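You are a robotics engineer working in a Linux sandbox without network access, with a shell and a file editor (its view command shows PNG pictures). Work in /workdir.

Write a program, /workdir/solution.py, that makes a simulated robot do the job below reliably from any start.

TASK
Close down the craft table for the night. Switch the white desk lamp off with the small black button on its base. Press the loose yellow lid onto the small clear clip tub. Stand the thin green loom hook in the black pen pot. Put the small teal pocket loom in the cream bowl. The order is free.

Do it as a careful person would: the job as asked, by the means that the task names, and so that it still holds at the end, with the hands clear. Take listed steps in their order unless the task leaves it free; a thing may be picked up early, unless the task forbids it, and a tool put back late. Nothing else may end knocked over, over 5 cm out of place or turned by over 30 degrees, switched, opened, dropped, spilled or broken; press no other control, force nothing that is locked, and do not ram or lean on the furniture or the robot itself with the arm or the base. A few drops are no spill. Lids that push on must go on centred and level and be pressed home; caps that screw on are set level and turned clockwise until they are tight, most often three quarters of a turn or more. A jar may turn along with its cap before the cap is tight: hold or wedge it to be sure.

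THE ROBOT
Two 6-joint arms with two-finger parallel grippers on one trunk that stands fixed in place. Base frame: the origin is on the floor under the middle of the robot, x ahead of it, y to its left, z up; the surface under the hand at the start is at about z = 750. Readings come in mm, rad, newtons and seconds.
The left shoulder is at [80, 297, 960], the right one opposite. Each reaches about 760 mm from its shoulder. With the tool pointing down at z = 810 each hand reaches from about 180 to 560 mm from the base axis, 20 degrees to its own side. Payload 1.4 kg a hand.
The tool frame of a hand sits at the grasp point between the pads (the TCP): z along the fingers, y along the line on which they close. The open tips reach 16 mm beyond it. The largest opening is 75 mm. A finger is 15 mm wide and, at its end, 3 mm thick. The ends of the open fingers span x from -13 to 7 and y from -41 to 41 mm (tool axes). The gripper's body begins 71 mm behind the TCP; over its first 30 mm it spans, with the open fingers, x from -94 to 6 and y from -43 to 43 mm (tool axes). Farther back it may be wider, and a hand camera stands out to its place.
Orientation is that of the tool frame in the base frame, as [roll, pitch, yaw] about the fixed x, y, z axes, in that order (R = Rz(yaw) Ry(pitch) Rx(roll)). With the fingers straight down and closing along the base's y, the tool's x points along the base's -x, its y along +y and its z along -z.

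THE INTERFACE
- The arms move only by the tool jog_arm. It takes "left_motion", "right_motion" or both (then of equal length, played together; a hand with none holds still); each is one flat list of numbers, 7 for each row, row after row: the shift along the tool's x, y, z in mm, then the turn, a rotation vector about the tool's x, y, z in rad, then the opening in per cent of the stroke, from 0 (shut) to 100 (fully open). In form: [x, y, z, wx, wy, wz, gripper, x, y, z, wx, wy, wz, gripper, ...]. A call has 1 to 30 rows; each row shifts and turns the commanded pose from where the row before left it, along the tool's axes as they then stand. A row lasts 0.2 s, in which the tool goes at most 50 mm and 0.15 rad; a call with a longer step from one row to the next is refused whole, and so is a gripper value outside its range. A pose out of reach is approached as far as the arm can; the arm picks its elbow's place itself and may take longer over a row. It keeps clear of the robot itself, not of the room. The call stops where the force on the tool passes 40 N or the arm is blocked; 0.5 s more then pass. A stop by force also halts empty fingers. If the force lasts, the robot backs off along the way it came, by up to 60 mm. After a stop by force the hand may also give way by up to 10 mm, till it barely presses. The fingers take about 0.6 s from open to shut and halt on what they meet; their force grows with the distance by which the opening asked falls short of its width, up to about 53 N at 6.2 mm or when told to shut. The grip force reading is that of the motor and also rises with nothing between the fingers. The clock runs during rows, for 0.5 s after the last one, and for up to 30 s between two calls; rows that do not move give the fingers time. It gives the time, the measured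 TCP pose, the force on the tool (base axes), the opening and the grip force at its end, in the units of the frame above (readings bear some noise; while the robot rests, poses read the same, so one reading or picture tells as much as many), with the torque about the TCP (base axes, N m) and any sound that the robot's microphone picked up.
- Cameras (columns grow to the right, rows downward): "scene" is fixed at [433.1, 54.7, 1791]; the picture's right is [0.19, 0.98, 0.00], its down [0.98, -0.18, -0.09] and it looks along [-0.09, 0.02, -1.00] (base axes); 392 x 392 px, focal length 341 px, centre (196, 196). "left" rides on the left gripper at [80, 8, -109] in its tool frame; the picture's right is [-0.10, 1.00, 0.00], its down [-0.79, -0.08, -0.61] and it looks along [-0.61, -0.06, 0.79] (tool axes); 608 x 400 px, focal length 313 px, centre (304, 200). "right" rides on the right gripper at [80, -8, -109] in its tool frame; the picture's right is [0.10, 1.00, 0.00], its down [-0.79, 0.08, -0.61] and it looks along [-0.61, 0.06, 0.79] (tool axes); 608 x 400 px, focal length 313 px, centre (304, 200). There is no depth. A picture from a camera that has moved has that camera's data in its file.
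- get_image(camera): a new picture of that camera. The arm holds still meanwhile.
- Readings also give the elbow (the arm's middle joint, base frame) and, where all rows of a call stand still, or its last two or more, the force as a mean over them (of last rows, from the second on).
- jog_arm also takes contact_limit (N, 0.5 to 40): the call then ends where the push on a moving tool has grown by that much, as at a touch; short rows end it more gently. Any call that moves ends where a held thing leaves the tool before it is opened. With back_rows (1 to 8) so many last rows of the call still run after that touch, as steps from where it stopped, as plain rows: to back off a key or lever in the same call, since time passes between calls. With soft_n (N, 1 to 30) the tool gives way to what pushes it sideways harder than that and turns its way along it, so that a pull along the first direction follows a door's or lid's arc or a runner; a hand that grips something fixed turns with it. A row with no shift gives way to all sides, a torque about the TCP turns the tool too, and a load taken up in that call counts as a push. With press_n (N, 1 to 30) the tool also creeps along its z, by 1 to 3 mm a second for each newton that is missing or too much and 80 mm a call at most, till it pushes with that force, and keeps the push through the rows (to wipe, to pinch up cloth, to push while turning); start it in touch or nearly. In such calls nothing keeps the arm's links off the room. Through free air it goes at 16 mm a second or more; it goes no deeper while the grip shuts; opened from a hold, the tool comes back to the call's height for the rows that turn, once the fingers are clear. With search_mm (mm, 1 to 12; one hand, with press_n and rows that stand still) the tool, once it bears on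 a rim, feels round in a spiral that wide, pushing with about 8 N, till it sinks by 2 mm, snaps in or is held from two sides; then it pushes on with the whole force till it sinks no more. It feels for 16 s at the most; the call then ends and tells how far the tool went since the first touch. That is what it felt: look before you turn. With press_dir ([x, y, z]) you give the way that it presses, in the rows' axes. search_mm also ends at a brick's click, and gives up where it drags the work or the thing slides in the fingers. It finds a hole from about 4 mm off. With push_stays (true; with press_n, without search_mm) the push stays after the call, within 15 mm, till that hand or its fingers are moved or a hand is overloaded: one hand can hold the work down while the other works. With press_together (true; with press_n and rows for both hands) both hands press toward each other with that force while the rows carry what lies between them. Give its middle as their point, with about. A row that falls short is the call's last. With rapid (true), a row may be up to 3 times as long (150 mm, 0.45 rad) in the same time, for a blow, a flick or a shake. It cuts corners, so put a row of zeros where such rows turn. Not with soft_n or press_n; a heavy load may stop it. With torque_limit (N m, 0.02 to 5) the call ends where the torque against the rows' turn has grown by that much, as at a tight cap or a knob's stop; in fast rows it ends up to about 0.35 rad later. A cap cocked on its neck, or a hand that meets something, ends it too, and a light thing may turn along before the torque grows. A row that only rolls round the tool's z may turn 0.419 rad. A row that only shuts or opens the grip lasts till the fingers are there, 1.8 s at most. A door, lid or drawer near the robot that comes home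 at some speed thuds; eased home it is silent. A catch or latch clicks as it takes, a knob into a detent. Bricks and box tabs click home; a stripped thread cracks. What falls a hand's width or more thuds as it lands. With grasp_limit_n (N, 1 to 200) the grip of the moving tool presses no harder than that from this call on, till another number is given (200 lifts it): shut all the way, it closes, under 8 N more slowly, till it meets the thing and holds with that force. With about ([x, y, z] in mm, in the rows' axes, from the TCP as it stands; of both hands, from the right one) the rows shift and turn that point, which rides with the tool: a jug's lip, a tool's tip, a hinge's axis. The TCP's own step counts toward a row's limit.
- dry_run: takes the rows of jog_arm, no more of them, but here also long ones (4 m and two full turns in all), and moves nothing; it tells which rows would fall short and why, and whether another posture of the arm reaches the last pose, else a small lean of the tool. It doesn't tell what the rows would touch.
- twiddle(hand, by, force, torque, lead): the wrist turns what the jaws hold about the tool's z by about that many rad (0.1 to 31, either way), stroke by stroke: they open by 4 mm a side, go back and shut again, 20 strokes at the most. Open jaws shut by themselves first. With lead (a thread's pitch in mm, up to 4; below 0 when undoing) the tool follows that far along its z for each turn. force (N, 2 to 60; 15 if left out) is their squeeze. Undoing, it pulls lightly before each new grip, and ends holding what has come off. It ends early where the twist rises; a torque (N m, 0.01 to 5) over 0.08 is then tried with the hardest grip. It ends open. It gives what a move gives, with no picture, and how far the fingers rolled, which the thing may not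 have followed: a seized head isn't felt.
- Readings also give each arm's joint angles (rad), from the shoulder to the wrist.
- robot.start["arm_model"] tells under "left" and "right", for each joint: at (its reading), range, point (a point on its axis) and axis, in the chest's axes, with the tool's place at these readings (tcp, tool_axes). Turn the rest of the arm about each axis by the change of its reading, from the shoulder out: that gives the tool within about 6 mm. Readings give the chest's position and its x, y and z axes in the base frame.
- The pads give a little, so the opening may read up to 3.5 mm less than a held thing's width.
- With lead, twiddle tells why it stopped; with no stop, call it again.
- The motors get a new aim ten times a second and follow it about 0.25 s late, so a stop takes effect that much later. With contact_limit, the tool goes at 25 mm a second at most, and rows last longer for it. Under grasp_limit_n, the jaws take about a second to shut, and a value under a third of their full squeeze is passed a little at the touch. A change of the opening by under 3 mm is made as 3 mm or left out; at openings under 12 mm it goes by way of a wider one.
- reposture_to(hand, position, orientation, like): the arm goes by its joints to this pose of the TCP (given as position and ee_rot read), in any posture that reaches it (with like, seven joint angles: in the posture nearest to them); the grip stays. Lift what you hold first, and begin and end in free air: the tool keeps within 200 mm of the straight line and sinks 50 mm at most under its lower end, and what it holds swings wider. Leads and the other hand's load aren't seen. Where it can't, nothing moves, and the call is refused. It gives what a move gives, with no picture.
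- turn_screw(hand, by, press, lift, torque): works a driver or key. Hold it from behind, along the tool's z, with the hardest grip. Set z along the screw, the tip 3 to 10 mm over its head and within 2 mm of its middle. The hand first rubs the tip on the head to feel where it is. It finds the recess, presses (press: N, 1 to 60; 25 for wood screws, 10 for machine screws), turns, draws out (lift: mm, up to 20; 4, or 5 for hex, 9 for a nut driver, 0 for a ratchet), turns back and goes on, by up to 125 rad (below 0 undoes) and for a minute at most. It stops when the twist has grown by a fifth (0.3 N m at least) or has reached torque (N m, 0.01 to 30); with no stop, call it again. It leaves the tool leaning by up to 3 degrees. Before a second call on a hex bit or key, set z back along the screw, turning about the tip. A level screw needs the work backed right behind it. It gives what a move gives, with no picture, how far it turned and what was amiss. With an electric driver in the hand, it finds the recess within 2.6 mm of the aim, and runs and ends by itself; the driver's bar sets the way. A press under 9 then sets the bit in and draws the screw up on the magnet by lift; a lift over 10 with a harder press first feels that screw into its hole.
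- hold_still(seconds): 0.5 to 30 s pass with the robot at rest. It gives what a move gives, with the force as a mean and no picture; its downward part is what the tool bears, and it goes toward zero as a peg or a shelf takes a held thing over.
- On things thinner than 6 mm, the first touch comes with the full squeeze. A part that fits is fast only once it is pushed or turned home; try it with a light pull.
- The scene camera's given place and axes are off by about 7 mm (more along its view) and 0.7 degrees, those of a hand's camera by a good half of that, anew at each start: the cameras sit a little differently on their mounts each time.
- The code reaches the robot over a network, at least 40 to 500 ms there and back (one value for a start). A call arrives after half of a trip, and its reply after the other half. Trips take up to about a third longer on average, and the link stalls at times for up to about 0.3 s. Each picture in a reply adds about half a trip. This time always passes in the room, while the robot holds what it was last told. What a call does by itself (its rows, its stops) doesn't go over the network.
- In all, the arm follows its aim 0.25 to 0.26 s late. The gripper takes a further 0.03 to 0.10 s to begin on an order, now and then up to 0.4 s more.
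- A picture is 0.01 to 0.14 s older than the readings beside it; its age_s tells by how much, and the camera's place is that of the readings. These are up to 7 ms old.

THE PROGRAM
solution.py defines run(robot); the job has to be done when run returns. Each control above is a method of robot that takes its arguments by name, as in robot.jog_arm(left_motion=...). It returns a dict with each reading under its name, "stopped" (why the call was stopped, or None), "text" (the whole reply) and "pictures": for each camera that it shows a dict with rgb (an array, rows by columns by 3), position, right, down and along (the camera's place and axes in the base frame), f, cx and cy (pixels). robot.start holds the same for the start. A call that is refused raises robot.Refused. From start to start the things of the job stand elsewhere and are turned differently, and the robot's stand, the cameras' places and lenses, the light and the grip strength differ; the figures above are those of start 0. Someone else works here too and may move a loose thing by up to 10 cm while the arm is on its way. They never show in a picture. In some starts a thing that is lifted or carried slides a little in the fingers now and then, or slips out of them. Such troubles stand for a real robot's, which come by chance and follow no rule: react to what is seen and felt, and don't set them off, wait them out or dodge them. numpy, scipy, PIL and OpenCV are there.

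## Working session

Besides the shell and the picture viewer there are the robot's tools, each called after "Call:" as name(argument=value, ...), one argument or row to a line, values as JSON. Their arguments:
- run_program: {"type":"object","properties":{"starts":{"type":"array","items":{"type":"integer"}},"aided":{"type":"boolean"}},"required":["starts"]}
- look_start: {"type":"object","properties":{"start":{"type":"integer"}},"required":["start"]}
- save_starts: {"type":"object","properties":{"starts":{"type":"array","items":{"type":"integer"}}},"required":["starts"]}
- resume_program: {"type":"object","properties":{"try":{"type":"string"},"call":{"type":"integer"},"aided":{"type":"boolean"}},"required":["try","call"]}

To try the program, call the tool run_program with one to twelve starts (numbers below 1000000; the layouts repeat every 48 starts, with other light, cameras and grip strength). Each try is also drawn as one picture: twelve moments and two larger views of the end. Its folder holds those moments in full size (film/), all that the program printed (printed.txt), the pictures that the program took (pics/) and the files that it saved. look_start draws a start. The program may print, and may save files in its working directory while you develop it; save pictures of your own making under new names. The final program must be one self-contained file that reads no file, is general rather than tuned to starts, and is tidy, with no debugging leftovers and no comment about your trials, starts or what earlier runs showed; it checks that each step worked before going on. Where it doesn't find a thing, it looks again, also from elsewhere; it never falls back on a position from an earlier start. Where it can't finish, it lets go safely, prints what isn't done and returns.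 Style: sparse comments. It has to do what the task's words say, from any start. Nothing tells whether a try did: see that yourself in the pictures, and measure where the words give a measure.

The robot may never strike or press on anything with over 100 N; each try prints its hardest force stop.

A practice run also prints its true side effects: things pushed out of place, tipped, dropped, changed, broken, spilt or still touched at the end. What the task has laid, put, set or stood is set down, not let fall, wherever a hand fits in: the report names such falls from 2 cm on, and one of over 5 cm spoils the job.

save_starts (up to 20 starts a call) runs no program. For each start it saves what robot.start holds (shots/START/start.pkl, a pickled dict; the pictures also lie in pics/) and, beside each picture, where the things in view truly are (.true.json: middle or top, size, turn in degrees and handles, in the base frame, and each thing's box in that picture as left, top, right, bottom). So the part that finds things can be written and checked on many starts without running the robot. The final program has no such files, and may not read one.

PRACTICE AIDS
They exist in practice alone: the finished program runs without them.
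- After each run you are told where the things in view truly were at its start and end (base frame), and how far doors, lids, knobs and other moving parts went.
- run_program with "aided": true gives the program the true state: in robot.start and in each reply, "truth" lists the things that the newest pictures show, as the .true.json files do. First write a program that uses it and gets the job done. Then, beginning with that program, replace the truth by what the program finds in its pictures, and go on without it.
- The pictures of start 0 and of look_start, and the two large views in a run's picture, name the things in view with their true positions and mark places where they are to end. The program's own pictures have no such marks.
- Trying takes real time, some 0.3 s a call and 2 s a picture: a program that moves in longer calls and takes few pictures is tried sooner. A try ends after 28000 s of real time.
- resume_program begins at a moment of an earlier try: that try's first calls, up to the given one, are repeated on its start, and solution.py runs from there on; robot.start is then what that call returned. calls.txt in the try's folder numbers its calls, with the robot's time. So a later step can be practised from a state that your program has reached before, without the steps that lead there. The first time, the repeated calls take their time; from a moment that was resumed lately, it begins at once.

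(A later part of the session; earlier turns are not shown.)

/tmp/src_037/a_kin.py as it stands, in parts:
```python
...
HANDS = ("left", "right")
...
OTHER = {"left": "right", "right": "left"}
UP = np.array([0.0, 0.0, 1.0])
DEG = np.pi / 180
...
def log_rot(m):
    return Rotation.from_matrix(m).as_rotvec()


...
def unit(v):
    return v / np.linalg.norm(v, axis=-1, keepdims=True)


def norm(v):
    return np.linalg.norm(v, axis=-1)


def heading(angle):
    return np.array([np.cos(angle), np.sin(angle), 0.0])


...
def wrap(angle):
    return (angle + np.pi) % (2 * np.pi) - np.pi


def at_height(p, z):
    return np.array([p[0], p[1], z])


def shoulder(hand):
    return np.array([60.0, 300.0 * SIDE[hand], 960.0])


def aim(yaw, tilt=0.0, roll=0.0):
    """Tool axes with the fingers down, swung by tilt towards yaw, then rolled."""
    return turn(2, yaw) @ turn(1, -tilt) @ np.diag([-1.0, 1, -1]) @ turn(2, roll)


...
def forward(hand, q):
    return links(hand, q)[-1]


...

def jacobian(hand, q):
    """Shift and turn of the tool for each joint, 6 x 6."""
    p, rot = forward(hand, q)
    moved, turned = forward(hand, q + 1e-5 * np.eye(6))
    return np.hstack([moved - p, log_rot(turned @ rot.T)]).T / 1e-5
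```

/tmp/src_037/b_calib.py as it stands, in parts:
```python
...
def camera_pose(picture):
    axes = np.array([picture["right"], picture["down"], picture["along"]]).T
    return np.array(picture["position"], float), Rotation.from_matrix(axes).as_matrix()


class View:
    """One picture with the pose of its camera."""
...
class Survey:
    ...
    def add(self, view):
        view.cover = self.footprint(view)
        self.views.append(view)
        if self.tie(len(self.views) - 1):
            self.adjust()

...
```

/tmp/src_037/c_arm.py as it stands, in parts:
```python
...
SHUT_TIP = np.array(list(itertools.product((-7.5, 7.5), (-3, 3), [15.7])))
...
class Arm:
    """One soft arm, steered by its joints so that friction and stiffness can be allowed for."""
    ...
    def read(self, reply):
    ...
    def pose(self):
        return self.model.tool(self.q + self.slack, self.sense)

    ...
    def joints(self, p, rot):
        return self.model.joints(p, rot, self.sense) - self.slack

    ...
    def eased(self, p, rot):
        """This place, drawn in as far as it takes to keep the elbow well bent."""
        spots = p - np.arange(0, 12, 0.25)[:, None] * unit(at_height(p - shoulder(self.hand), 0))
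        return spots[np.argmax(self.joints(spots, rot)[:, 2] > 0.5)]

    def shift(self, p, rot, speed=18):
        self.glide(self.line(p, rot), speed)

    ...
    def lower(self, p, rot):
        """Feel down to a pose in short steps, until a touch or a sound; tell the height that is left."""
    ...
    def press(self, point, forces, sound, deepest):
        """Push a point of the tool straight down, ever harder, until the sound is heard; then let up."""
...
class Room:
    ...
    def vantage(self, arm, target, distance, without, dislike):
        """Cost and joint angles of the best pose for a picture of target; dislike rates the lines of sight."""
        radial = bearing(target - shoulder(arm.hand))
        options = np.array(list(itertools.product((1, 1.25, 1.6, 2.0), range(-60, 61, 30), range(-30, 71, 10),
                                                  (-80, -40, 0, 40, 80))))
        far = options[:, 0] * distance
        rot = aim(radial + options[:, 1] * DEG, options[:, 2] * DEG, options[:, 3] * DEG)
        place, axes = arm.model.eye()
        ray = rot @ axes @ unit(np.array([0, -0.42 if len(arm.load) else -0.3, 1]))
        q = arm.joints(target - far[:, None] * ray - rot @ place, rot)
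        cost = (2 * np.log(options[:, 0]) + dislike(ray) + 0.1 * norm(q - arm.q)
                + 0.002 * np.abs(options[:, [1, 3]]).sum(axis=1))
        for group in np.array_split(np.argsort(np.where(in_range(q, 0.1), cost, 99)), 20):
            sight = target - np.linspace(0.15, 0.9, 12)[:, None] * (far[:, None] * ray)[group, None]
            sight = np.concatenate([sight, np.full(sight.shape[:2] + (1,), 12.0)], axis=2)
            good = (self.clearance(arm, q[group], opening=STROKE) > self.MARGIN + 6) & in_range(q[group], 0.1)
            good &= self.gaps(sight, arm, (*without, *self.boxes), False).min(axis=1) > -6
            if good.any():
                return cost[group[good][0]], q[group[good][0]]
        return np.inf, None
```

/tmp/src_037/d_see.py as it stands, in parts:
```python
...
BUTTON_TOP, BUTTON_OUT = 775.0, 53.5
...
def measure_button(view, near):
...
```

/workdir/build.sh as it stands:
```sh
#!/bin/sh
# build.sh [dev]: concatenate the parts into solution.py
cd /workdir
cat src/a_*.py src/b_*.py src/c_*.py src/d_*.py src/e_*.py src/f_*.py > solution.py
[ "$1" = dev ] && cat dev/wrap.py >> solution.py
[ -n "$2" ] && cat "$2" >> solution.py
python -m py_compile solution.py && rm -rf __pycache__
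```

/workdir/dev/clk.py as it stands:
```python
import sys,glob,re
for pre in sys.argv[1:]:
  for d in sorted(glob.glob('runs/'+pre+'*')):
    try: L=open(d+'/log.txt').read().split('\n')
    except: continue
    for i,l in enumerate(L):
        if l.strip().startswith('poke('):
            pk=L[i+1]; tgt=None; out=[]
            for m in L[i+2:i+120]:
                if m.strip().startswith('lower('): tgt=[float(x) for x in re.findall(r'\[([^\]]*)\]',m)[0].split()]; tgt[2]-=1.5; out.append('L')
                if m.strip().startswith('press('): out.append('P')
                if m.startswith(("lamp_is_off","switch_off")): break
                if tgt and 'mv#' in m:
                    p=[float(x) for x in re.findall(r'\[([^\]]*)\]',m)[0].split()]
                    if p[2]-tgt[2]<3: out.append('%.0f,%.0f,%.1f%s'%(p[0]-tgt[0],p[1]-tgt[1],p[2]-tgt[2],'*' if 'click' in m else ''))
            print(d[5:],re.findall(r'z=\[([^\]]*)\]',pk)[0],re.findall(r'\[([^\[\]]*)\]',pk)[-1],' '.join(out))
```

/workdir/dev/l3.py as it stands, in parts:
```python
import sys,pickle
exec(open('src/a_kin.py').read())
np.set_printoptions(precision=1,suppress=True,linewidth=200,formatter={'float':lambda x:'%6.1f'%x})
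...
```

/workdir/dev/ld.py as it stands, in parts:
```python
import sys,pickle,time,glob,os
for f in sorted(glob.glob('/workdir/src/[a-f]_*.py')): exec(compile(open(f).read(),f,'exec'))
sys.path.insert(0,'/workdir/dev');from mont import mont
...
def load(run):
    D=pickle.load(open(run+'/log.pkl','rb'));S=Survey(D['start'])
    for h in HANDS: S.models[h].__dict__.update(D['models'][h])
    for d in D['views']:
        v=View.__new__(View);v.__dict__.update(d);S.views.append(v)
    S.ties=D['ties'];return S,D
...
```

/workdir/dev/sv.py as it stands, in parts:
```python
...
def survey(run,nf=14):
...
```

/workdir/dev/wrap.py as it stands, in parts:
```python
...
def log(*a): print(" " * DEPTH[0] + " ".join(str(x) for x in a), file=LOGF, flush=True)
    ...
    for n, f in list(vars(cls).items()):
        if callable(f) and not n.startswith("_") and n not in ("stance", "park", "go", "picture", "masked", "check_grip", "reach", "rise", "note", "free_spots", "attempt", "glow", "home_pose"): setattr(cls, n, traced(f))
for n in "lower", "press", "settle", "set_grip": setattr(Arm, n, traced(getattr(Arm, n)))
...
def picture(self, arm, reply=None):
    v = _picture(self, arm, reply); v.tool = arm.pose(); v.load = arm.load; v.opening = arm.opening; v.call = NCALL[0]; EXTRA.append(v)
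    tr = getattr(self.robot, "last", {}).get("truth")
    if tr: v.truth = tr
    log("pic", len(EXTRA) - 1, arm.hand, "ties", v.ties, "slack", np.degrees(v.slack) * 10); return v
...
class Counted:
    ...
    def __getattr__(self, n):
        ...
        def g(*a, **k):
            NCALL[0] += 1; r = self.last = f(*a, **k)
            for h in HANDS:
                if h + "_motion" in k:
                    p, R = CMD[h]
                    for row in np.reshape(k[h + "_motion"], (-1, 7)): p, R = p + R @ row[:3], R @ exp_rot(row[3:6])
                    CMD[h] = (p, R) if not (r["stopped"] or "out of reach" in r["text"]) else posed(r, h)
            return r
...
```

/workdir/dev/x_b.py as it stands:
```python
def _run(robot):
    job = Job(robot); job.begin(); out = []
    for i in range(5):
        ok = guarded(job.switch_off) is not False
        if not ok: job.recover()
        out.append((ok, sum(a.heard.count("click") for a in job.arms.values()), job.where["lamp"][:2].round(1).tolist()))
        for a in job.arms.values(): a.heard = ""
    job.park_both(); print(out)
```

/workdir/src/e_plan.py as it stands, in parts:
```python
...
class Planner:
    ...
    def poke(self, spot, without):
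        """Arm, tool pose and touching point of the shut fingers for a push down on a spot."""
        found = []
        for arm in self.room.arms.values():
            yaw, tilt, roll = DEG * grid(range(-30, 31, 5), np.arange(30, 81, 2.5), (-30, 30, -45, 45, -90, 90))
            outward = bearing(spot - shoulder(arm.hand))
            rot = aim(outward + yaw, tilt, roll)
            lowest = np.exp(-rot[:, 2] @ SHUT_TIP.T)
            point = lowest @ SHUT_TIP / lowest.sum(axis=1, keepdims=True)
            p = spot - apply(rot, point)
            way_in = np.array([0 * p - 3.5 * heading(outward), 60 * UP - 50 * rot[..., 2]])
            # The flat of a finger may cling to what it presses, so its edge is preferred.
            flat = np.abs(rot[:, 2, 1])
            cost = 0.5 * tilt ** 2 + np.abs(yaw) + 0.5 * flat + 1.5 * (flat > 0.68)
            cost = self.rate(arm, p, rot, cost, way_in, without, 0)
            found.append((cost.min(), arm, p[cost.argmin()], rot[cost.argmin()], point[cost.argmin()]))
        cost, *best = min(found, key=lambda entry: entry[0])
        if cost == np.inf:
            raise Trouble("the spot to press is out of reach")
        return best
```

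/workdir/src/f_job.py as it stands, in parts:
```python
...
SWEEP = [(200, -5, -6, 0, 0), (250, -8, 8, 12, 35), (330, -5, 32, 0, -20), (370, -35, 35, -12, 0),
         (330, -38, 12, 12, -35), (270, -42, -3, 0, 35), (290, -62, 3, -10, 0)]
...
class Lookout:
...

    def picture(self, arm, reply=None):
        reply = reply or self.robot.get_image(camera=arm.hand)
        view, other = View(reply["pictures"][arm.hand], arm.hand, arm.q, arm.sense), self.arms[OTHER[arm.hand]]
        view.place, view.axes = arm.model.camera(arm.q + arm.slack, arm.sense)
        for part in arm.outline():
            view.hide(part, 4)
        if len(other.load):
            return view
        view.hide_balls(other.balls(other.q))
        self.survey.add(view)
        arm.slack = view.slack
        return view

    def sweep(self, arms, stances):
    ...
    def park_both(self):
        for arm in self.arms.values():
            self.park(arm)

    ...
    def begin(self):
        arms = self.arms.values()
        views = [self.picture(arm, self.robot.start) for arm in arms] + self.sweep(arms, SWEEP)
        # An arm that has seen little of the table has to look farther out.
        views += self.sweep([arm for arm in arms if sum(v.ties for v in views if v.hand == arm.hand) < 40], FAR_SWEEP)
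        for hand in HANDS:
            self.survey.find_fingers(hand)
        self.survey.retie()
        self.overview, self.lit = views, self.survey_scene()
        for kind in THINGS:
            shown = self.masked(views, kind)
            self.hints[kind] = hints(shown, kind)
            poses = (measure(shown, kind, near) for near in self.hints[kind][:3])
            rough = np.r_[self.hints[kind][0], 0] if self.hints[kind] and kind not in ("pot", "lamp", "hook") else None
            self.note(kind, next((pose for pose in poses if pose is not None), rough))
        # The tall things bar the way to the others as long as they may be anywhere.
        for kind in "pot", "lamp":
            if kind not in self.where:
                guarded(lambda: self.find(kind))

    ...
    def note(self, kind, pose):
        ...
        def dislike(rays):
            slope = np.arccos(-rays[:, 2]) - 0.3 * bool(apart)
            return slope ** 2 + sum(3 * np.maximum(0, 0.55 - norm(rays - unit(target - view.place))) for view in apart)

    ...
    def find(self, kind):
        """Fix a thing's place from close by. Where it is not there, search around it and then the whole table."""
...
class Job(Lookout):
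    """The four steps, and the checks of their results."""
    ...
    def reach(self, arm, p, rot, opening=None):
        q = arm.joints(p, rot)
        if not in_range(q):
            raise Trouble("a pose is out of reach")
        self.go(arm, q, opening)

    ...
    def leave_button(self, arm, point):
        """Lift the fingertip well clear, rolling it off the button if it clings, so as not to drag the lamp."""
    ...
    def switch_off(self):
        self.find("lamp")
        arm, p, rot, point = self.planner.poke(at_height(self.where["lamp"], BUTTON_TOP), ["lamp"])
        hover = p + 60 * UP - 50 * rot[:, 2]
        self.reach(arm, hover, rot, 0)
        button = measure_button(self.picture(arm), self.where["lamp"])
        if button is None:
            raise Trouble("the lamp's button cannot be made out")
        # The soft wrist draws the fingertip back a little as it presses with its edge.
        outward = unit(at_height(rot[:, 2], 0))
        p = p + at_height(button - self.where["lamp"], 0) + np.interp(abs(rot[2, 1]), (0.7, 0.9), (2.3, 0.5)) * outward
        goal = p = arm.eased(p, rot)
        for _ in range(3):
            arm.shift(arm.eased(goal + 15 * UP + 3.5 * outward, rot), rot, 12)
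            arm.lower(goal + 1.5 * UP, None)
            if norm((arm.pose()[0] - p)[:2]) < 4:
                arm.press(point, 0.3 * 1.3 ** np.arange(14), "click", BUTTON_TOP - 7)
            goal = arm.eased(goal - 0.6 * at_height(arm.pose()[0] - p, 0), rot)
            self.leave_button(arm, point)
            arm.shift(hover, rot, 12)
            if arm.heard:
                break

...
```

```bash
cd /workdir; export OPENBLAS_NUM_THREADS=1; cat > /tmp/v3.py <<'EOF'
exec(open('dev/ld.py').read())
S,D=load('runs/049_start31'); m=S.models['left']; place,axes=m.mount
for up,back in (12,55),(45,55),(60,50),(45,70),(55,75),(50,80):
    out=[]
    for tilt,roll in (35,30),(42,30),(55,30),(55,45),(65,45),(65,-45),(72,90),(72,-90),(60,90):
        rot=aim(0,tilt*DEG,roll*DEG); low=np.exp(-rot[2]@SHUT_TIP.T); point=low@SHUT_TIP/low.sum()
        p=-rot@point+up*UP-back*rot[:,2]; c=p+rot@place; loc=-c@(rot@axes)
        out.append('%3.0f,%3.0f g%2.0f'%(*(loc[:2]/loc[2]*313+[304,200]),np.degrees(np.arcsin(c[2]/norm(c)))))
    print(up,back,' | '.join(out))
EOF
python /tmp/v3.py
```

```text
12 55 292, 98 g39 | 291, 97 g32 | 289, 96 g20 | 285, 99 g24 | 283, 99 g14 | 318, 96 g11 | 281,124 g23 | 326,120 g18 | 283,122 g33
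45 55 276, 60 g45 | 271, 56 g39 | 263, 50 g28 | 252, 61 g32 | 245, 60 g23 | 351, 48 g20 | 235,122 g31 | 374,109 g26 | 242,116 g40
60 50 269, 46 g48 | 262, 40 g42 | 250, 30 g32 | 236, 46 g35 | 226, 43 g27 | 367, 28 g24 | 213,124 g34 | 397,107 g30 | 225,117 g43
45 70 278, 55 g46 | 273, 51 g40 | 265, 44 g29 | 255, 55 g32 | 249, 54 g23 | 348, 43 g20 | 238,113 g30 | 370,100 g26 | 246,108 g40
55 75 274, 43 g48 | 269, 38 g42 | 259, 30 g31 | 247, 43 g34 | 239, 41 g26 | 356, 28 g23 | 227,110 g32 | 382, 95 g28 | 236,104 g42
50 80 277, 47 g47 | 272, 42 g41 | 263, 35 g30 | 252, 46 g33 | 245, 44 g24 | 351, 33 g22 | 235,107 g31 | 374, 94 g27 | 242,102 g40
```

```bash
cd /workdir; python - <<'EOF'
def sub(p,a,b):
    s=open(p).read(); assert s.count(a)==1,(p,a,s.count(a)); open(p,'w').write(s.replace(a,b))
sub('src/e_plan.py',"60 * UP - 50 * rot[..., 2]","45 * UP - 55 * rot[..., 2]")
sub('src/f_job.py',"60 * UP - 50 * rot[:, 2]","45 * UP - 55 * rot[:, 2]")
sub('src/e_plan.py','''            # The flat of a finger may cling to what it presses, so its edge is preferred.
            flat = np.abs(rot[:, 2, 1])
            cost = 0.5 * tilt ** 2 + np.abs(yaw) + 0.5 * flat + 1.5 * (flat > 0.68)
''','''            # The flat of a finger may cling to what it presses, so its edge is preferred.
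            flat = np.abs(rot[:, 2, 1])
            cost = 0.5 * tilt ** 2 + np.abs(yaw) + 0.5 * flat + 1.2 * (flat > 0.68) + 8 * shaky(arm.joints(p, rot))
''')
sub('src/a_kin.py','''def jacobian(hand, q):''','''def shaky(q):
    """By how much the elbow is too straight for the arm to keep steady."""
    return np.maximum(0, 0.75 - np.nan_to_num(q[..., 2]))


def jacobian(hand, q):''')
sub('src/c_arm.py','''        cost = (2 * np.log(options[:, 0]) + dislike(ray) + 0.1 * norm(q - arm.q)
''','''        cost = (2 * np.log(options[:, 0]) + dislike(ray) + 0.1 * norm(q - arm.q) + 8 * shaky(q)
''')
sub('src/f_job.py','''    def picture(self, arm, reply=None):
        reply = reply or self.robot.get_image(camera=arm.hand)
        view, other = View(reply["pictures"][arm.hand], arm.hand, arm.q, arm.sense), self.arms[OTHER[arm.hand]]
''','''    def shoot(self, arm):
        """A picture by a hand's camera, taken anew if the arm has not come to rest yet."""
        for _ in range(3):
            picture = self.robot.get_image(camera=arm.hand)["pictures"][arm.hand]
            if norm(log_rot(camera_pose(picture)[1].T @ forward(arm.hand, arm.q)[1] @ arm.model.mount[1])) < 0.4 * DEG:
                break
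            arm.read(self.robot.hold_still(seconds=1.5))
        return picture

    def picture(self, arm, shot=None):
        view, other = View(shot or self.shoot(arm), arm.hand, arm.q, arm.sense), self.arms[OTHER[arm.hand]]
''')
sub('src/f_job.py','''self.picture(arm, self.robot.start) for arm in arms]''','''self.picture(arm, self.robot.start["pictures"][arm.hand]) for arm in arms]''')
EOF
cat > /tmp/pk.py <<'EOF'
exec(open('dev/ld.py').read())
import re
seen=set()
for d in sorted(glob.glob('runs/0[23]*'),reverse=True):
    n=int(d.split('start')[1])%48
    if n in seen or not os.path.exists(d+'/log.pkl'): continue
    D=pickle.load(open(d+'/log.pkl','rb'))
    if 'lamp' not in D['where'] or 'pot' not in D['where']: continue
    seen.add(n)
    class R: start=D['start']
    job=Job(R())
    for h in HANDS: job.survey.models[h].__dict__.update(D['models'][h])
    for k,v in D['where'].items(): job.note(k,v)
    try: arm,p,rot,pt=job.planner.poke(at_height(job.where['lamp'],BUTTON_TOP),['lamp'])
    except Trouble as e: print(n,e); continue
    print('%d:%s D%.0f t%.0f f%.2f e%.2f'%(n,arm.hand[0],norm((p-shoulder(arm.hand))[:2]),np.degrees(np.arccos(-rot[2,2])),abs(rot[2,1]),arm.joints(p,rot)[2]),end=' | ')
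EOF
export OPENBLAS_NUM_THREADS=1; python /tmp/pk.py; grep -n "self.picture(arm, " src/*.py | awk 'length>125'
```

```text
3:l D708 t65 f0.64 e0.89 | 1:l D679 t55 f0.41 e0.85 | 31:l D707 t65 f0.64 e0.75 | 13:l D689 t58 f0.42 e0.89 | 12:l D688 t58 f0.42 e0.92 | 11:l D675 t55 f0.41 e0.87 | 10:l D669 t52 f0.40 e0.89 | 9:l D627 t38 f0.43 e0.97 | 8:r D719 t65 f0.64 e0.79 | 6:l D683 t58 f0.42 e0.90 | 5:l D680 t55 f0.41 e0.90 | 4:l D693 t60 f0.43 e0.87 | 35:r D682 t52 f0.40 e0.90 | 16:l D629 t43 f0.34 e1.01 | 19:r D756 t72 f0.95 e0.51 | 27:l D723 t65 f0.64 e0.79 | 30:l D682 t55 f0.41 e0.81 | 33:r D678 t55 f0.41 e0.93 | 7:r D681 t52 f0.40 e0.85 | 0:l D662 t48 f0.37 e0.91 | 2:l D707 t60 f0.61 e0.81 | 34:l D666 t50 f0.38 e0.94 | 32:l D668 t50 f0.38 e0.89 | 22:l D669 t50 f0.38 e0.90 | 14:l D674 t52 f0.40 e0.94 | src/f_job.py:85:        views = [self.picture(arm, self.robot.start["pictures"][arm.hand]) for arm in arms] + self.sweep(arms, SWEEP)
```

```bash
cd /workdir; cat > dev/sub.py <<'EOF'
def sub(p,a,b):
    p='/workdir/src/'+{'a':'a_kin','b':'b_calib','c':'c_arm','d':'d_see','e':'e_plan','f':'f_job'}[p]+'.py'
    s=open(p).read(); assert s.count(a)==1,(p,a,s.count(a)); open(p,'w').write(s.replace(a,b))
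EOF
python - <<'EOF'
exec(open('dev/sub.py').read())
sub('e','''            flat = np.abs(rot[:, 2, 1])
            cost = 0.5 * tilt ** 2 + np.abs(yaw) + 0.5 * flat + 1.2 * (flat > 0.68) + 8 * shaky(arm.joints(p, rot))
''','''            flat, farthest = np.abs(rot[:, 2, 1]), arm.joints(p + 5 * heading(outward), rot)
            cost = 0.5 * tilt ** 2 + np.abs(yaw) + 0.5 * flat + 1.2 * (flat > 0.68) + 8 * shaky(farthest)
''')
sub('f','''        arms = self.arms.values()
        views = [self.picture(arm, self.robot.start["pictures"][arm.hand]) for arm in arms] + self.sweep(arms, SWEEP)
''','''        arms, first = self.arms.values(), self.robot.start["pictures"]
        views = [self.picture(arm, first[arm.hand]) for arm in arms] + self.sweep(arms, SWEEP)
''')
EOF
export OPENBLAS_NUM_THREADS=1; python /tmp/pk.py; sed -i 's/^def picture(self, arm, reply=None):/def picture(self, arm, shot=None):/; s/v = _picture(self, arm, reply)/v = _picture(self, arm, shot)/; s/"stance", "park", "go", "picture",/"stance", "park", "go", "picture", "shoot",/' dev/wrap.py; cat >> dev/wrap.py <<'EOF'
_read = Arm.read
def read(self, reply):
    _read(self, reply)
    if "mean" in reply["text"] and self.hand in getattr(read, "seen", ()) and sys._getframe(1).f_code.co_name == "shoot": log("RETAKE")
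import sys
EOF
python - <<'EOF'
s=open('/workdir/dev/wrap.py').read()
s=s[:s.index("_read = Arm.read")]
s=s.replace('''            NCALL[0] += 1; r = self.last = f(*a, **k)
''','''            NCALL[0] += 1; r = self.last = f(*a, **k)
            if n == "hold_still": log("TROUBLE-RETAKE")
''')
open('/workdir/dev/wrap.py','w').write(s)
EOF
./build.sh dev dev/x_b.py
```

```text
3:l D708 t65 f0.64 e0.89 | 1:l D679 t55 f0.41 e0.85 | 31:l D706 t68 f0.65 e0.82 | 13:l D689 t58 f0.42 e0.89 | 12:l D688 t58 f0.42 e0.92 | 11:l D675 t55 f0.41 e0.87 | 10:l D669 t52 f0.40 e0.89 | 9:l D627 t38 f0.43 e0.97 | 8:r D719 t65 f0.64 e0.81 | 6:l D683 t58 f0.42 e0.90 | 5:l D680 t55 f0.41 e0.90 | 4:l D693 t60 f0.43 e0.87 | 35:r D682 t52 f0.40 e0.90 | 16:l D629 t43 f0.34 e1.01 | 19:r D755 t75 f0.97 e0.53 | 27:l D723 t65 f0.64 e0.81 | 30:l D682 t55 f0.58 e0.86 | 33:r D678 t55 f0.41 e0.93 | 7:r D681 t52 f0.40 e0.85 | 0:l D662 t48 f0.37 e0.91 | 2:l D706 t63 f0.63 e0.89 | 34:l D666 t50 f0.38 e0.94 | 32:l D668 t50 f0.38 e0.89 | 22:l D669 t50 f0.38 e0.90 | 14:l D674 t52 f0.40 e0.94 | 
```

Call:
run_program(
  starts=[99,31,27,56,67,50],
  aided=true,
)

```text
start 99: the program ran to its end; ended at 284 s after 156 calls; force stops 0; side effects: none; picture: runs/052_start99/film.png
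truly, at the start (base frame, mm): desk lamp switch middle [720.0, 33.0, 772.0], slid to -0.0 (shut 0.0, open 2.0); clip tub middle [330.0, 194.0, 765.0], turned 122.0 degrees; spare loom hook middle [206.0, 19.0, 753.0], turned 91.0 degrees; pen pot top [326.0, 14.0, 754.0], turned -135.0 degrees; pocket loom middle [458.0, 22.0, 761.0], turned -9.0 degrees; sorting bowl top [249.0, -147.0, 757.0], turned -148.0 degrees; pencil middle [335.0, -17.0, 839.0], turned 106.0 degrees; pen middle [305.0, -5.0, 825.0], turned 47.0 degrees; pen middle [298.0, 20.0, 825.0], turned -15.0 degrees; pencil middle [317.0, 45.0, 839.0], turned -73.0 degrees; pen middle [353.0, 6.0, 825.0], turned 161.0 degrees; marker pen middle [339.0, 24.0, 821.0], turned -28.0 degrees; pen pot middle [326.0, 14.0, 799.0], turned -135.0 degrees; sorting bowl middle [249.0, -147.0, 769.0], turned -148.0 degrees; lid middle [540.0, 100.0, 755.0], turned -90.0 degrees
truly, at the end (base frame, mm): desk lamp switch middle [720.0, 33.0, 772.0], slid to -0.0 (shut 0.0, open 2.0); clip tub middle [330.0, 194.0, 765.0], turned 122.0 degrees; spare loom hook middle [206.0, 19.0, 753.0], turned 91.0 degrees; pocket loom middle [458.0, 22.0, 761.0], turned -9.0 degrees; sorting bowl top [249.0, -147.0, 757.0], turned -148.0 degrees; sorting bowl middle [249.0, -147.0, 769.0], turned -148.0 degrees; pencil middle [317.0, 45.0, 839.0], turned -73.0 degrees; pen middle [298.0, 20.0, 825.0], turned -15.0 degrees; pencil middle [335.0, -17.0, 839.0], turned 106.0 degrees; marker pen middle [339.0, 24.0, 821.0], turned -28.0 degrees; loom hook middle [538.0, -492.0, 753.0], turned 48.0 degrees; pen middle [305.0, -5.0, 825.0], turned 47.0 degrees; pen middle [353.0, 6.0, 825.0], turned 161.0 degrees; pen pot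 middle [326.0, 14.0, 799.0], turned -135.0 degrees; kitchen scale middle [300.0, -700.0, 759.0], turned -90.0 degrees
truly, parts that move: desk lamp switch slides from 0 (shut) to 2 (open) mm: -0 at the start, -0 to 1.7 on the way, -0 at the end
[(True, 1, [727.6, 32.8]), (True, 1, [727.4, 35.9]), (True, 1, [727.6, 35.8]), (True, 1, [727.2, 36.3]), (True, 1, [727.3, 36.1])]

start 31: the program ran to its end; ended at 293 s after 178 calls; force stops 0; side effects: none; picture: runs/052_start31/film.png
truly, at the start (base frame, mm): desk lamp switch middle [768.0, 392.0, 772.0], slid to -0.0 (shut 0.0, open 2.0); clip tub middle [382.0, 325.0, 765.0], turned 39.0 degrees; spare loom hook middle [401.0, 94.0, 753.0], turned 78.0 degrees; pen pot top [479.0, -21.0, 754.0], turned -142.0 degrees; pocket loom middle [623.0, 155.0, 761.0], turned 101.0 degrees; sorting bowl top [610.0, -134.0, 757.0], turned -49.0 degrees; pen middle [452.0, -11.0, 825.0], turned -22.0 degrees; pen middle [457.0, -38.0, 825.0], turned 40.0 degrees; pencil middle [474.0, 10.0, 839.0], turned -80.0 degrees; pencil middle [484.0, -53.0, 839.0], turned 99.0 degrees; marker pen middle [494.0, -12.0, 821.0], turned -35.0 degrees; pen middle [505.0, -32.0, 825.0], turned 154.0 degrees; pen pot middle [479.0, -21.0, 799.0], turned -142.0 degrees; box lid middle [360.0, 757.0, 957.0], turned -37.0 degrees; gift box middle [360.0, 757.0, 908.0], turned -37.0 degrees; top right chest drawer middle [333.0, 809.0, 735.0], slid to 0.0 (shut 0.0, open 343.0)
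truly, at the end (base frame, mm): desk lamp switch middle [768.0, 392.0, 772.0], slid to -0.0 (shut 0.0, open 2.0); clip tub middle [382.0, 325.0, 765.0], turned 39.0 degrees; spare loom hook middle [401.0, 94.0, 753.0], turned 78.0 degrees; pen pot top [479.0, -21.0, 754.0], turned -142.0 degrees; pocket loom middle [623.0, 155.0, 761.0], turned 101.0 degrees; sorting bowl top [610.0, -134.0, 757.0], turned -49.0 degrees; pencil middle [484.0, -53.0, 839.0], turned 99.0 degrees; pen middle [457.0, -38.0, 825.0], turned 40.0 degrees; lid middle [594.0, 311.0, 755.0], turned -45.0 degrees; pen middle [452.0, -11.0, 825.0], turned -22.0 degrees; pen middle [505.0, -32.0, 825.0], turned 154.0 degrees
truly, parts that move: desk lamp switch slides from 0 (shut) to 2 (open) mm: -0 at the start, -0 to 1 on the way, -0 at the end; top right chest drawer slides from 0 (shut) to 343 (open) mm: 0 at the start, 0 to 0 on the way, 0 at the end; band drawer slides from 0 (shut) to 280 (open) mm: 0 at the start, 0 to 0 on the way, 0 at the end
[(True, 1, [772.5, 386.4]), (True, 1, [772.9, 387.4]), (True, 1, [773.4, 387.3]), (True, 1, [772.5, 386.9]), (True, 1, [772.6, 387.0])]

start 27: the program ran to its end; ended at 288 s after 155 calls; force stops 0; side effects: none; picture: runs/052_start27/film.png
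truly, at the start (base frame, mm): desk lamp switch middle [770.0, 184.0, 772.0], slid to -0.0 (shut 0.0, open 2.0); clip tub middle [488.0, 369.0, 765.0], turned -146.0 degrees; spare loom hook middle [286.0, 207.0, 753.0], turned -76.0 degrees; pen pot top [276.0, 3.0, 754.0], turned -160.0 degrees; pocket loom middle [396.0, 26.0, 761.0], turned 138.0 degrees; sorting bowl top [377.0, -137.0, 757.0], turned 112.0 degrees; pencil middle [271.0, -29.0, 839.0], turned 81.0 degrees; pen middle [249.0, -6.0, 825.0], turned 22.0 degrees; pen middle [297.0, -16.0, 825.0], turned 136.0 degrees; pencil middle [281.0, 35.0, 839.0], turned -97.0 degrees; pen middle [253.0, 20.0, 825.0], turned -40.0 degrees; marker pen middle [292.0, 7.0, 821.0], turned -53.0 degrees; pen pot middle [276.0, 3.0, 799.0], turned -160.0 degrees; sorting bowl middle [377.0, -137.0, 769.0], turned 112.0 degrees; lid middle [590.0, 250.0, 755.0], turned -90.0 degrees
truly, at the end (base frame, mm): desk lamp switch middle [770.0, 184.0, 772.0], slid to -0.0 (shut 0.0, open 2.0); clip tub middle [488.0, 369.0, 765.0], turned -146.0 degrees; spare loom hook middle [286.0, 207.0, 753.0], turned -76.0 degrees; pen pot top [276.0, 3.0, 754.0], turned -160.0 degrees; pocket loom middle [396.0, 26.0, 761.0], turned 138.0 degrees; sorting bowl top [377.0, -137.0, 757.0], turned 112.0 degrees; kitchen scale middle [350.0, -550.0, 759.0], turned -90.0 degrees; kitchen scale tare button middle [264.0, -605.0, 769.0], slid to -0.0 (shut 0.0, open 2.0); sorting bowl middle [377.0, -137.0, 769.0], turned 112.0 degrees; pencil middle [271.0, -29.0, 839.0], turned 81.0 degrees; pen middle [253.0, 20.0, 825.0], turned -40.0 degrees; pen middle [297.0, -16.0, 825.0], turned 136.0 degrees; pen middle [249.0, -6.0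, 825.0], turned 22.0 degrees; marker pen middle [292.0, 7.0, 821.0], turned -53.0 degrees; pen pot middle [276.0, 3.0, 799.0], turned -160.0 degrees; loom hook middle [588.0, -342.0, 753.0], turned 48.0 degrees
truly, parts that move: desk lamp switch slides from 0 (shut) to 2 (open) mm: -0 at the start, -0 to 1.1 on the way, -0 at the end; band drawer slides from 0 (shut) to 280 (open) mm: 0 at the start, 0 to 0 on the way, 0 at the end; kitchen scale tare button slides from 0 (shut) to 2 (open) mm: -0 at the start, -0 to -0 on the way, -0 at the end
[(True, 1, [785.6, 186.5]), (True, 1, [785.3, 187.0]), (True, 1, [786.0, 186.4]), (True, 1, [785.3, 186.9]), (True, 1, [785.6, 186.3])]

start 56: the program ran to its end; ended at 224 s after 146 calls; force stops 0; side effects: none; picture: runs/052_start56/film.png
truly, at the start (base frame, mm): desk lamp switch middle [770.0, -117.0, 772.0], slid to -0.0 (shut 0.0, open 2.0); clip tub middle [505.0, 114.0, 765.0], turned 59.0 degrees; spare loom hook middle [329.0, -16.0, 753.0], turned 4.0 degrees; pen pot top [256.0, -162.0, 754.0], turned -141.0 degrees; pocket loom middle [441.0, -195.0, 761.0], turned -116.0 degrees; sorting bowl top [364.0, -438.0, 757.0], turned -104.0 degrees; pencil middle [261.0, -194.0, 839.0], turned 100.0 degrees; pencil middle [251.0, -131.0, 839.0], turned -79.0 degrees; pen middle [282.0, -173.0, 825.0], turned 155.0 degrees; pen middle [233.0, -179.0, 825.0], turned 41.0 degrees; pen middle [229.0, -153.0, 825.0], turned -21.0 degrees; marker pen middle [270.0, -153.0, 821.0], turned -35.0 degrees; pen pot middle [256.0, -162.0, 799.0], turned -141.0 degrees; sorting bowl middle [364.0, -438.0, 769.0], turned -104.0 degrees; band drawer middle [392.0, -220.0, 651.0], slid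 to 0.0 (shut 0.0, open 280.0); lid middle [590.0, -50.0, 755.0], turned -90.0 degrees
truly, at the end (base frame, mm): desk lamp switch middle [770.0, -117.0, 772.0], slid to -0.0 (shut 0.0, open 2.0); clip tub middle [505.0, 114.0, 765.0], turned 59.0 degrees; spare loom hook middle [329.0, -16.0, 753.0], turned 4.0 degrees; pen pot top [256.0, -162.0, 754.0], turned -141.0 degrees; pocket loom middle [441.0, -195.0, 761.0], turned -116.0 degrees; sorting bowl top [364.0, -438.0, 757.0], turned -104.0 degrees; pencil middle [261.0, -194.0, 839.0], turned 100.0 degrees; pen middle [233.0, -179.0, 825.0], turned 41.0 degrees; pen middle [282.0, -173.0, 825.0], turned 155.0 degrees; sorting bowl middle [364.0, -438.0, 769.0], turned -104.0 degrees; pen middle [229.0, -153.0, 825.0], turned -21.0 degrees; marker pen middle [270.0, -153.0, 821.0], turned -35.0 degrees; pencil middle [251.0, -131.0, 839.0], turned -79.0 degrees; pen pot middle [256.0, -162.0, 799.0], turned -141.0 degrees; C-clip middle [512.0, 126.0, 755.0], turned 9.0 degrees
truly, parts that move: desk lamp switch slides from 0 (shut) to 2 (open) mm: -0 at the start, -0 to 1.2 on the way, -0 at the end; band drawer slides from 0 (shut) to 280 (open) mm: 0 at the start, 0 to 0 on the way, 0 at the end
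[(True, 1, [768.7, -117.3]), (True, 1, [769.3, -117.4]), (True, 1, [769.1, -117.3]), (True, 1, [768.4, -117.2]), (True, 1, [768.4, -117.1])]

start 67: the program ran to its end; ended at 213 s after 137 calls; force stops 0; side effects: none; picture: runs/052_start67/film.png
truly, at the start (base frame, mm): desk lamp switch middle [770.0, -17.0, 772.0], slid to -0.0 (shut 0.0, open 2.0); clip tub middle [471.0, 21.0, 765.0], turned -135.0 degrees; spare loom hook middle [315.0, 170.0, 753.0], turned -1.0 degrees; pen pot top [240.0, -72.0, 754.0], turned 93.0 degrees; pocket loom middle [375.0, -166.0, 761.0], turned 83.0 degrees; sorting bowl top [362.0, -341.0, 757.0], turned 94.0 degrees; pencil middle [269.0, -86.0, 839.0], turned 156.0 degrees; pen middle [239.0, -44.0, 825.0], turned -85.0 degrees; pen middle [216.0, -87.0, 825.0], turned 29.0 degrees; marker pen middle [239.0, -89.0, 821.0], turned -160.0 degrees; pen middle [263.0, -55.0, 825.0], turned -147.0 degrees; pencil middle [211.0, -58.0, 839.0], turned -26.0 degrees; pen pot middle [240.0, -72.0, 799.0], turned 93.0 degrees; sorting bowl middle [362.0, -341.0, 769.0], turned 94.0 degrees; lid middle [590.0, 50.0, 755.0], turned -90.0 degrees
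truly, at the end (base frame, mm): desk lamp switch middle [770.0, -17.0, 772.0], slid to -0.0 (shut 0.0, open 2.0); clip tub middle [471.0, 21.0, 765.0], turned -135.0 degrees; spare loom hook middle [315.0, 170.0, 753.0], turned -1.0 degrees; pen pot top [240.0, -72.0, 754.0], turned 93.0 degrees; pocket loom middle [375.0, -166.0, 761.0], turned 83.0 degrees; sorting bowl top [362.0, -341.0, 757.0], turned 94.0 degrees; sorting bowl middle [362.0, -341.0, 769.0], turned 94.0 degrees; pencil middle [269.0, -86.0, 839.0], turned 156.0 degrees; pen middle [216.0, -87.0, 825.0], turned 29.0 degrees; marker pen middle [239.0, -89.0, 821.0], turned -160.0 degrees; pencil middle [211.0, -58.0, 839.0], turned -26.0 degrees; pen middle [263.0, -55.0, 825.0], turned -147.0 degrees; pen pot middle [240.0, -72.0, 799.0], turned 93.0 degrees; pen middle [239.0, -44.0, 825.0], turned -85.0 degrees; band drawer middle [392.0, -120.0, 651.0], slid to 0.0 (shut 0.0, open 280.0); loom hook middle [588.0, -542.0, 753.0], turned 48.0 degrees
truly, parts that move: desk lamp switch slides from 0 (shut) to 2 (open) mm: -0 at the start, -0 to 1 on the way, -0 at the end; band drawer slides from 0 (shut) to 280 (open) mm: 0 at the start, 0 to 0 on the way, 0 at the end
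[(True, 1, [773.7, -13.5]), (True, 1, [772.3, -12.2]), (True, 1, [772.4, -12.1]), (True, 1, [771.7, -11.9]), (True, 1, [771.9, -12.0])]

start 50: the program ran to its end; ended at 231 s after 133 calls; force stops 0; side effects: none; picture: runs/052_start50/film.png
truly, at the start (base frame, mm): desk lamp switch middle [770.0, 134.0, 772.0], slid to -0.0 (shut 0.0, open 2.0); clip tub middle [477.0, 178.0, 765.0], turned -171.0 degrees; spare loom hook middle [355.0, 303.0, 753.0], turned -95.0 degrees; pen pot top [341.0, 30.0, 754.0], turned 90.0 degrees; pocket loom middle [358.0, 128.0, 761.0], turned -53.0 degrees; sorting bowl top [382.0, -152.0, 757.0], turned -18.0 degrees; pen middle [316.0, 16.0, 825.0], turned 26.0 degrees; pencil middle [313.0, 46.0, 839.0], turned -29.0 degrees; pencil middle [369.0, 15.0, 839.0], turned 153.0 degrees; marker pen middle [339.0, 13.0, 821.0], turned -163.0 degrees; pen middle [342.0, 58.0, 825.0], turned -88.0 degrees; pen middle [365.0, 46.0, 825.0], turned -150.0 degrees; pen pot middle [341.0, 30.0, 799.0], turned 90.0 degrees; sorting bowl middle [382.0, -152.0, 769.0], turned -18.0 degrees; lid middle [590.0, 200.0, 755.0], turned -90.0 degrees
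truly, at the end (base frame, mm): desk lamp switch middle [770.0, 134.0, 772.0], slid to -0.0 (shut 0.0, open 2.0); clip tub middle [477.0, 178.0, 765.0], turned -171.0 degrees; spare loom hook middle [355.0, 303.0, 753.0], turned -95.0 degrees; pen pot top [341.0, 30.0, 754.0], turned 90.0 degrees; pocket loom middle [358.0, 128.0, 761.0], turned -53.0 degrees; sorting bowl top [382.0, -152.0, 757.0], turned -18.0 degrees; sorting bowl middle [382.0, -152.0, 769.0], turned -18.0 degrees; kitchen scale middle [350.0, -600.0, 759.0], turned -90.0 degrees; pencil middle [313.0, 46.0, 839.0], turned -29.0 degrees; pen middle [342.0, 58.0, 825.0], turned -88.0 degrees; kitchen scale tare button middle [264.0, -655.0, 769.0], slid to -0.0 (shut 0.0, open 2.0); pen middle [365.0, 46.0, 825.0], turned -150.0 degrees; pen middle [316.0, 16.0, 825.0], turned 26.0 degrees; pencil middle [369.0, 15.0, 839.0], turned 153.0 degrees; marker pen middle [339.0, 13.0, 821.0], turned -163.0 degrees; pen pot middle [341.0, 30.0, 799.0], turned 90.0 degrees
truly, parts that move: desk lamp switch slides from 0 (shut) to 2 (open) mm: -0 at the start, -0 to 2 on the way, -0 at the end; band drawer slides from 0 (shut) to 280 (open) mm: 0 at the start, 0 to 0 on the way, 0 at the end; kitchen scale tare button slides from 0 (shut) to 2 (open) mm: -0 at the start, -0 to -0 on the way, -0 at the end
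[(True, 1, [760.8, 143.2]), (True, 1, [761.4, 143.5]), (True, 1, [761.6, 143.7]), (True, 1, [761.3, 143.3]), (True, 1, [760.9, 143.4])]
```

```bash
cd /workdir; python dev/clk.py 052 | cut -c1-200; grep -c RETAKE runs/052*/log.txt
```

```text
052_start27  0.91  0.02 -0.42  7.5   2.87 15.7  L -1,1,0.3 P -3,-1,-2.4 -2,1,-2.2 -2,0,-2.1 -2,1,-2.4 -2,1,-2.6 -2,1,-3.2 -2,0,-3.5* -1,-0,-1.8
052_start27  0.91  0.02 -0.42  7.5   2.87 15.7  L -2,0,1.2 P -3,0,-1.3 -4,1,-2.3 -4,1,-1.4 -4,1,-2.1 -4,1,-1.9 -4,1,-2.2 -5,0,-2.8 -8,1,-7.8* -5,-1,-3.7
052_start27  0.91  0.02 -0.42  7.5   2.87 15.7  L 0,1,2.5 -0,-0,2.6 -0,1,1.7 P -1,1,-1.8 -1,-0,-1.8 -1,0,-2.5 -1,-1,-2.8 -1,0,-2.9 -1,-1,-3.0 -1,0,-3.4 -1,-0,-3.9* 0,-1,-2.5
052_start27  0.91  0.02 -0.42  7.5   2.87 15.7  L -0,0,2.4 0,-0,2.7 -1,0,-0.2 P -1,0,-2.4 -1,0,-2.6 -1,0,-2.6 -1,0,-2.7 -1,0,-2.4 -1,-0,-3.8 -1,1,-3.7* -0,1,-2.3
052_start27  0.91  0.02 -0.42  7.5   2.87 15.7  L -1,-1,1.9 P -3,-1,-0.7 -3,-1,-0.5 -3,-1,-1.3 -2,-0,-1.2 -3,-2,-2.1 -3,-1,-1.9 -3,-1,-1.7 -3,1,-3.0* -2,-2,-0.6
052_start31  0.82  0.42 -0.38  7.5   2.88 15.7  L -1,-1,1.0 P -2,-2,-2.1 -2,-2,-2.5 -2,-2,-2.5 -2,-2,-2.3 -2,-1,-3.1 -2,-1,-3.5 -2,-1,-3.8* -0,-1,-3.1
052_start31  0.82  0.42 -0.38  7.5   2.88 15.7  L -1,-0,0.4 P -2,-1,-1.9 -2,-1,-1.8 -2,-1,-1.7 -2,-2,-2.2 -2,-0,-1.5 -2,-0,-2.6 -2,-1,-2.2* 1,-2,0.4
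052_start31  0.82  0.42 -0.38  7.5   2.88 15.7  L -1,1,1.9 P -1,1,1.5 -1,0,1.4 -1,1,0.5 -3,1,-1.2 -2,1,-1.6 -2,0,-2.3 -2,1,-2.2 -2,1,-2.5* 0,-0,-0.2
052_start31  0.9   0.19 -0.38  7.5  -2.88 15.7  L -3,1,-1.4 P -3,1,-0.9 -3,1,-1.0 -3,0,-1.4 -3,1,-1.1 -4,1,-2.5* -3,1,-1.9
052_start31  0.9   0.19 -0.38  7.5  -2.88 15.7  L -0,-0,2.7 -0,-1,2.6 0,-0,2.5 -1,0,-2.2 P -1,0,-1.5 -1,-0,-1.5 -1,-0,-1.8 -1,1,-1.9 -1,1,-1.9 -1,-0,-2.9 -1,1,-2.8* 1,0,-1.7
052_start50  0.87 -0.19 -0.46  7.5  -2.86 15.7  L -2,1,-1.4 P -2,1,-1.6 -2,1,-2.4* -2,1,-1.5
052_start50  0.87 -0.19 -0.46  7.5  -2.86 15.7  L -2,-1,-0.9 P -2,-1,-1.4 -2,-1,-1.6 -2,-1,-2.0 -2,-1,-3.2* -2,-1,-0.9
052_start50  0.87 -0.19 -0.46  7.5  -2.86 15.7  L -3,1,-0.1 P -3,2,-0.4 -3,2,-1.2 -3,2,-1.4 -3,2,-1.5 -3,2,-1.5 -4,2,-2.8 -4,2,-3.0 -4,2,-3.6* -2,2,-1.0
052_start50  0.87 -0.19 -0.46  7.5  -2.86 15.7  L -1,1,-1.4 P -1,1,-2.1 -1,1,-2.9* -1,1,-1.4
052_start50  0.87 -0.19 -0.46  7.5  -2.86 15.7  L -2,2,-0.6 P -4,2,-0.5 -3,2,0.4 -3,2,-0.5 -4,3,-0.5 -3,3,-0.6 -4,3,-1.2 -4,3,-1.8 -4,3,-3.0* -3,3,0.4
052_start56  0.83  0.38 -0.42  7.5   2.87 15.7  L -0,-0,2.9 -0,0,0.4 P -1,0,-0.7 0,0,-0.9 0,0,-0.8 0,0,-1.3 0,0,-1.7 0,1,-2.5* 1,0,-1.0
052_start56  0.87  0.31 -0.38  7.5   2.88 15.7  L -2,-1,-1.0 P -2,-1,-1.4 -2,-1,-1.4 -2,-0,-1.7 -2,-1,-2.0 -2,-1,-1.9 -2,-1,-2.2* -2,-1,-1.5
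052_start56  0.87  0.31 -0.38  7.5   2.88 15.7  L -2,-1,-0.9 P -2,-1,-1.6 -2,-1,-1.2 -2,-1,-1.6 -2,-1,-1.8 -2,-1,-2.1 -2,-1,-2.4 -2,-1,-3.1* -2,-1,-1.0
052_start56  0.87  0.31 -0.38  7.5   2.88 15.7  L -3,-1,0.2 P -4,-1,-1.4 -4,-1,-1.1 -4,-1,-1.3 -3,-1,-1.8 -3,-0,-1.3 -3,-0,-1.8 -3,-0,-2.3* -2,1,-1.0
052_start56  0.87  0.31 -0.38  7.5   2.88 15.7  L -1,1,1.9 P -0,1,2.3 -1,0,2.0 -2,0,-1.2 -2,0,-1.4 -2,1,-1.7 -2,1,-2.1 -2,0,-2.2 -3,0,-3.8* -1,2,1.5
052_start67  0.96  0.12 -0.26  0.   -2.98 15.7  L 0,0,3.0 0,0,2.6 0,-0,1.7 P -0,-1,-0.8 -1,-0,-0.6 -1,-0,-0.9 -0,-0,-1.2 -0,-1,-1.2 -0,-1,-1.7 -0,-1,-1.7* 0,-1,-0.0
052_start67  0.96  0.12 -0.26  0.   -2.98 15.7  L -1,0,2.0 P -1,-0,-0.8 -1,-0,-0.7 -1,-0,-0.9 -1,-0,-0.7 -1,-0,-0.6 -1,-0,-1.3 -2,-1,-2.2* -1,-0,-0.8
052_start67  0.96  0.12 -0.26  0.   -2.98 15.7  L -0,-0,2.6 -0,-0,2.7 0,0,1.9 P -1,2,0.7 -1,0,-0.4 -1,-0,-1.2 -1,0,-1.2 -1,0,-1.2 -2,0,-1.6 -2,0,-2.6* 0,0,1.1
052_start67  0.96  0.12 -0.26  0.   -2.98 15.7  L -0,-1,1.1 P -1,-1,-0.2 -1,-1,-0.9 -1,-1,-1.2 -1,-1,-1.2 -1,-1,-1.2 -1,-1,-1.6 -1,-1,-2.8* -1,-1,-0.2
052_start67  0.96  0.12 -0.26  0.   -2.98 15.7  L -1,0,1.7 P -1,0,0.8 -1,0,-0.9 -2,0,-1.4 -1,0,-1.6 -2,-0,-2.3 -2,0,-2.6* -1,1,-0.8
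052_start99  0.82 -0.33 -0.46  7.5  -2.86 15.7  L -1,-0,-0.5 P -2,0,-0.9 -2,0,-1.2 -2,0,-1.0 -2,0,-1.1 -2,-0,-1.5 -3,-0,-2.0 -3,-0,-2.2* -1,-0,-1.1
052_start99  0.82 -0.33 -0.46  7.5  -2.86 15.7  L -1,0,2.6 -0,0,3.0 -0,0,1.1 P -0,1,-1.5 -1,0,-1.4 -1,0,-1.5 -1,-1,-1.4 -1,-0,-1.5 -1,-0,-1.6 -1,0,-2.2 -1,0,-2.1* 0,0,-0.9
052_start99  0.82 -0.33 -0.46  7.5  -2.86 15.7  L -1,-0,1.5 P -1,1,-1.0 -2,0,-0.9 -2,0,-0.9 -2,-1,-1.0 -2,-0,-1.0 -2,0,-2.0* -1,0,-0.5
052_start99  0.82 -0.33 -0.46  7.5  -2.86 15.7  L -1,0,0.5 P -1,0,-0.9 -2,0,-0.5 -1,1,-1.1 -1,1,-0.9 -2,1,-1.9 -2,1,-2.2* -1,-0,-1.5
052_start99  0.82 -0.33 -0.46  7.5  -2.86 15.7  L -1,1,2.4 1,-1,2.0 P 0,0,0.2 0,0,0.0 -0,0,-0.9 -0,0,-1.2 -0,-0,-0.9 -0,0,-2.9 -1,-1,-2.5 -1,1,-4.1* 1,0,-0.9
runs/052_start27/log.txt:0
runs/052_start31/log.txt:0
runs/052_start50/log.txt:0
runs/052_start56/log.txt:0
runs/052_start67/log.txt:0
runs/052_start99/log.txt:0
```

```bash
cd /workdir; cat > dev/x_r.py <<'EOF'
def _run(robot):
    job = Job(robot); job.begin(); job.find("lamp"); dice = np.random.default_rng(1)
    if FORCE90:
        global grid; g0 = grid; grid = lambda *r: g0(*r[:2], (-90, 90)) if len(r) == 3 and r[2][0] == -30 else g0(*r)
    arm, p, rot, point = job.planner.poke(at_height(job.where["lamp"], BUTTON_TOP), ["lamp"])
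    hover = p + 45 * UP - 55 * rot[:, 2]; job.reach(arm, hover, rot, 0)
    button = measure_button(job.picture(arm), job.where["lamp"]); outward = unit(at_height(rot[:, 2], 0))
    p = p + at_height(button - job.where["lamp"], 0) + 0.5 * outward; out = []
    for i in range(6):
        goal = arm.eased(p + np.r_[dice.uniform(-1.5, 1.5, 2), 0], rot)
        arm.shift(arm.eased(goal + 15 * UP + 3.5 * outward, rot), rot, 12)
        arm.lower(goal + 1.5 * UP, None)
        arm.press(point, (1.2, 2, 3, 4.5, 5.5), "never", BUTTON_TOP - 7); n = NCALL[0]
        job.leave_button(arm, point)
        out.append((NCALL[0] - n, round(abs(arm.pose()[1][2, 1]), 2), round(arm.point(point)[2] - BUTTON_TOP)))
        arm.shift(hover, rot, 12)
    job.park_both(); print(np.array(out).tolist())
FORCE90 = True
EOF
./build.sh dev dev/x_r.py
```

```text
(no output)
```

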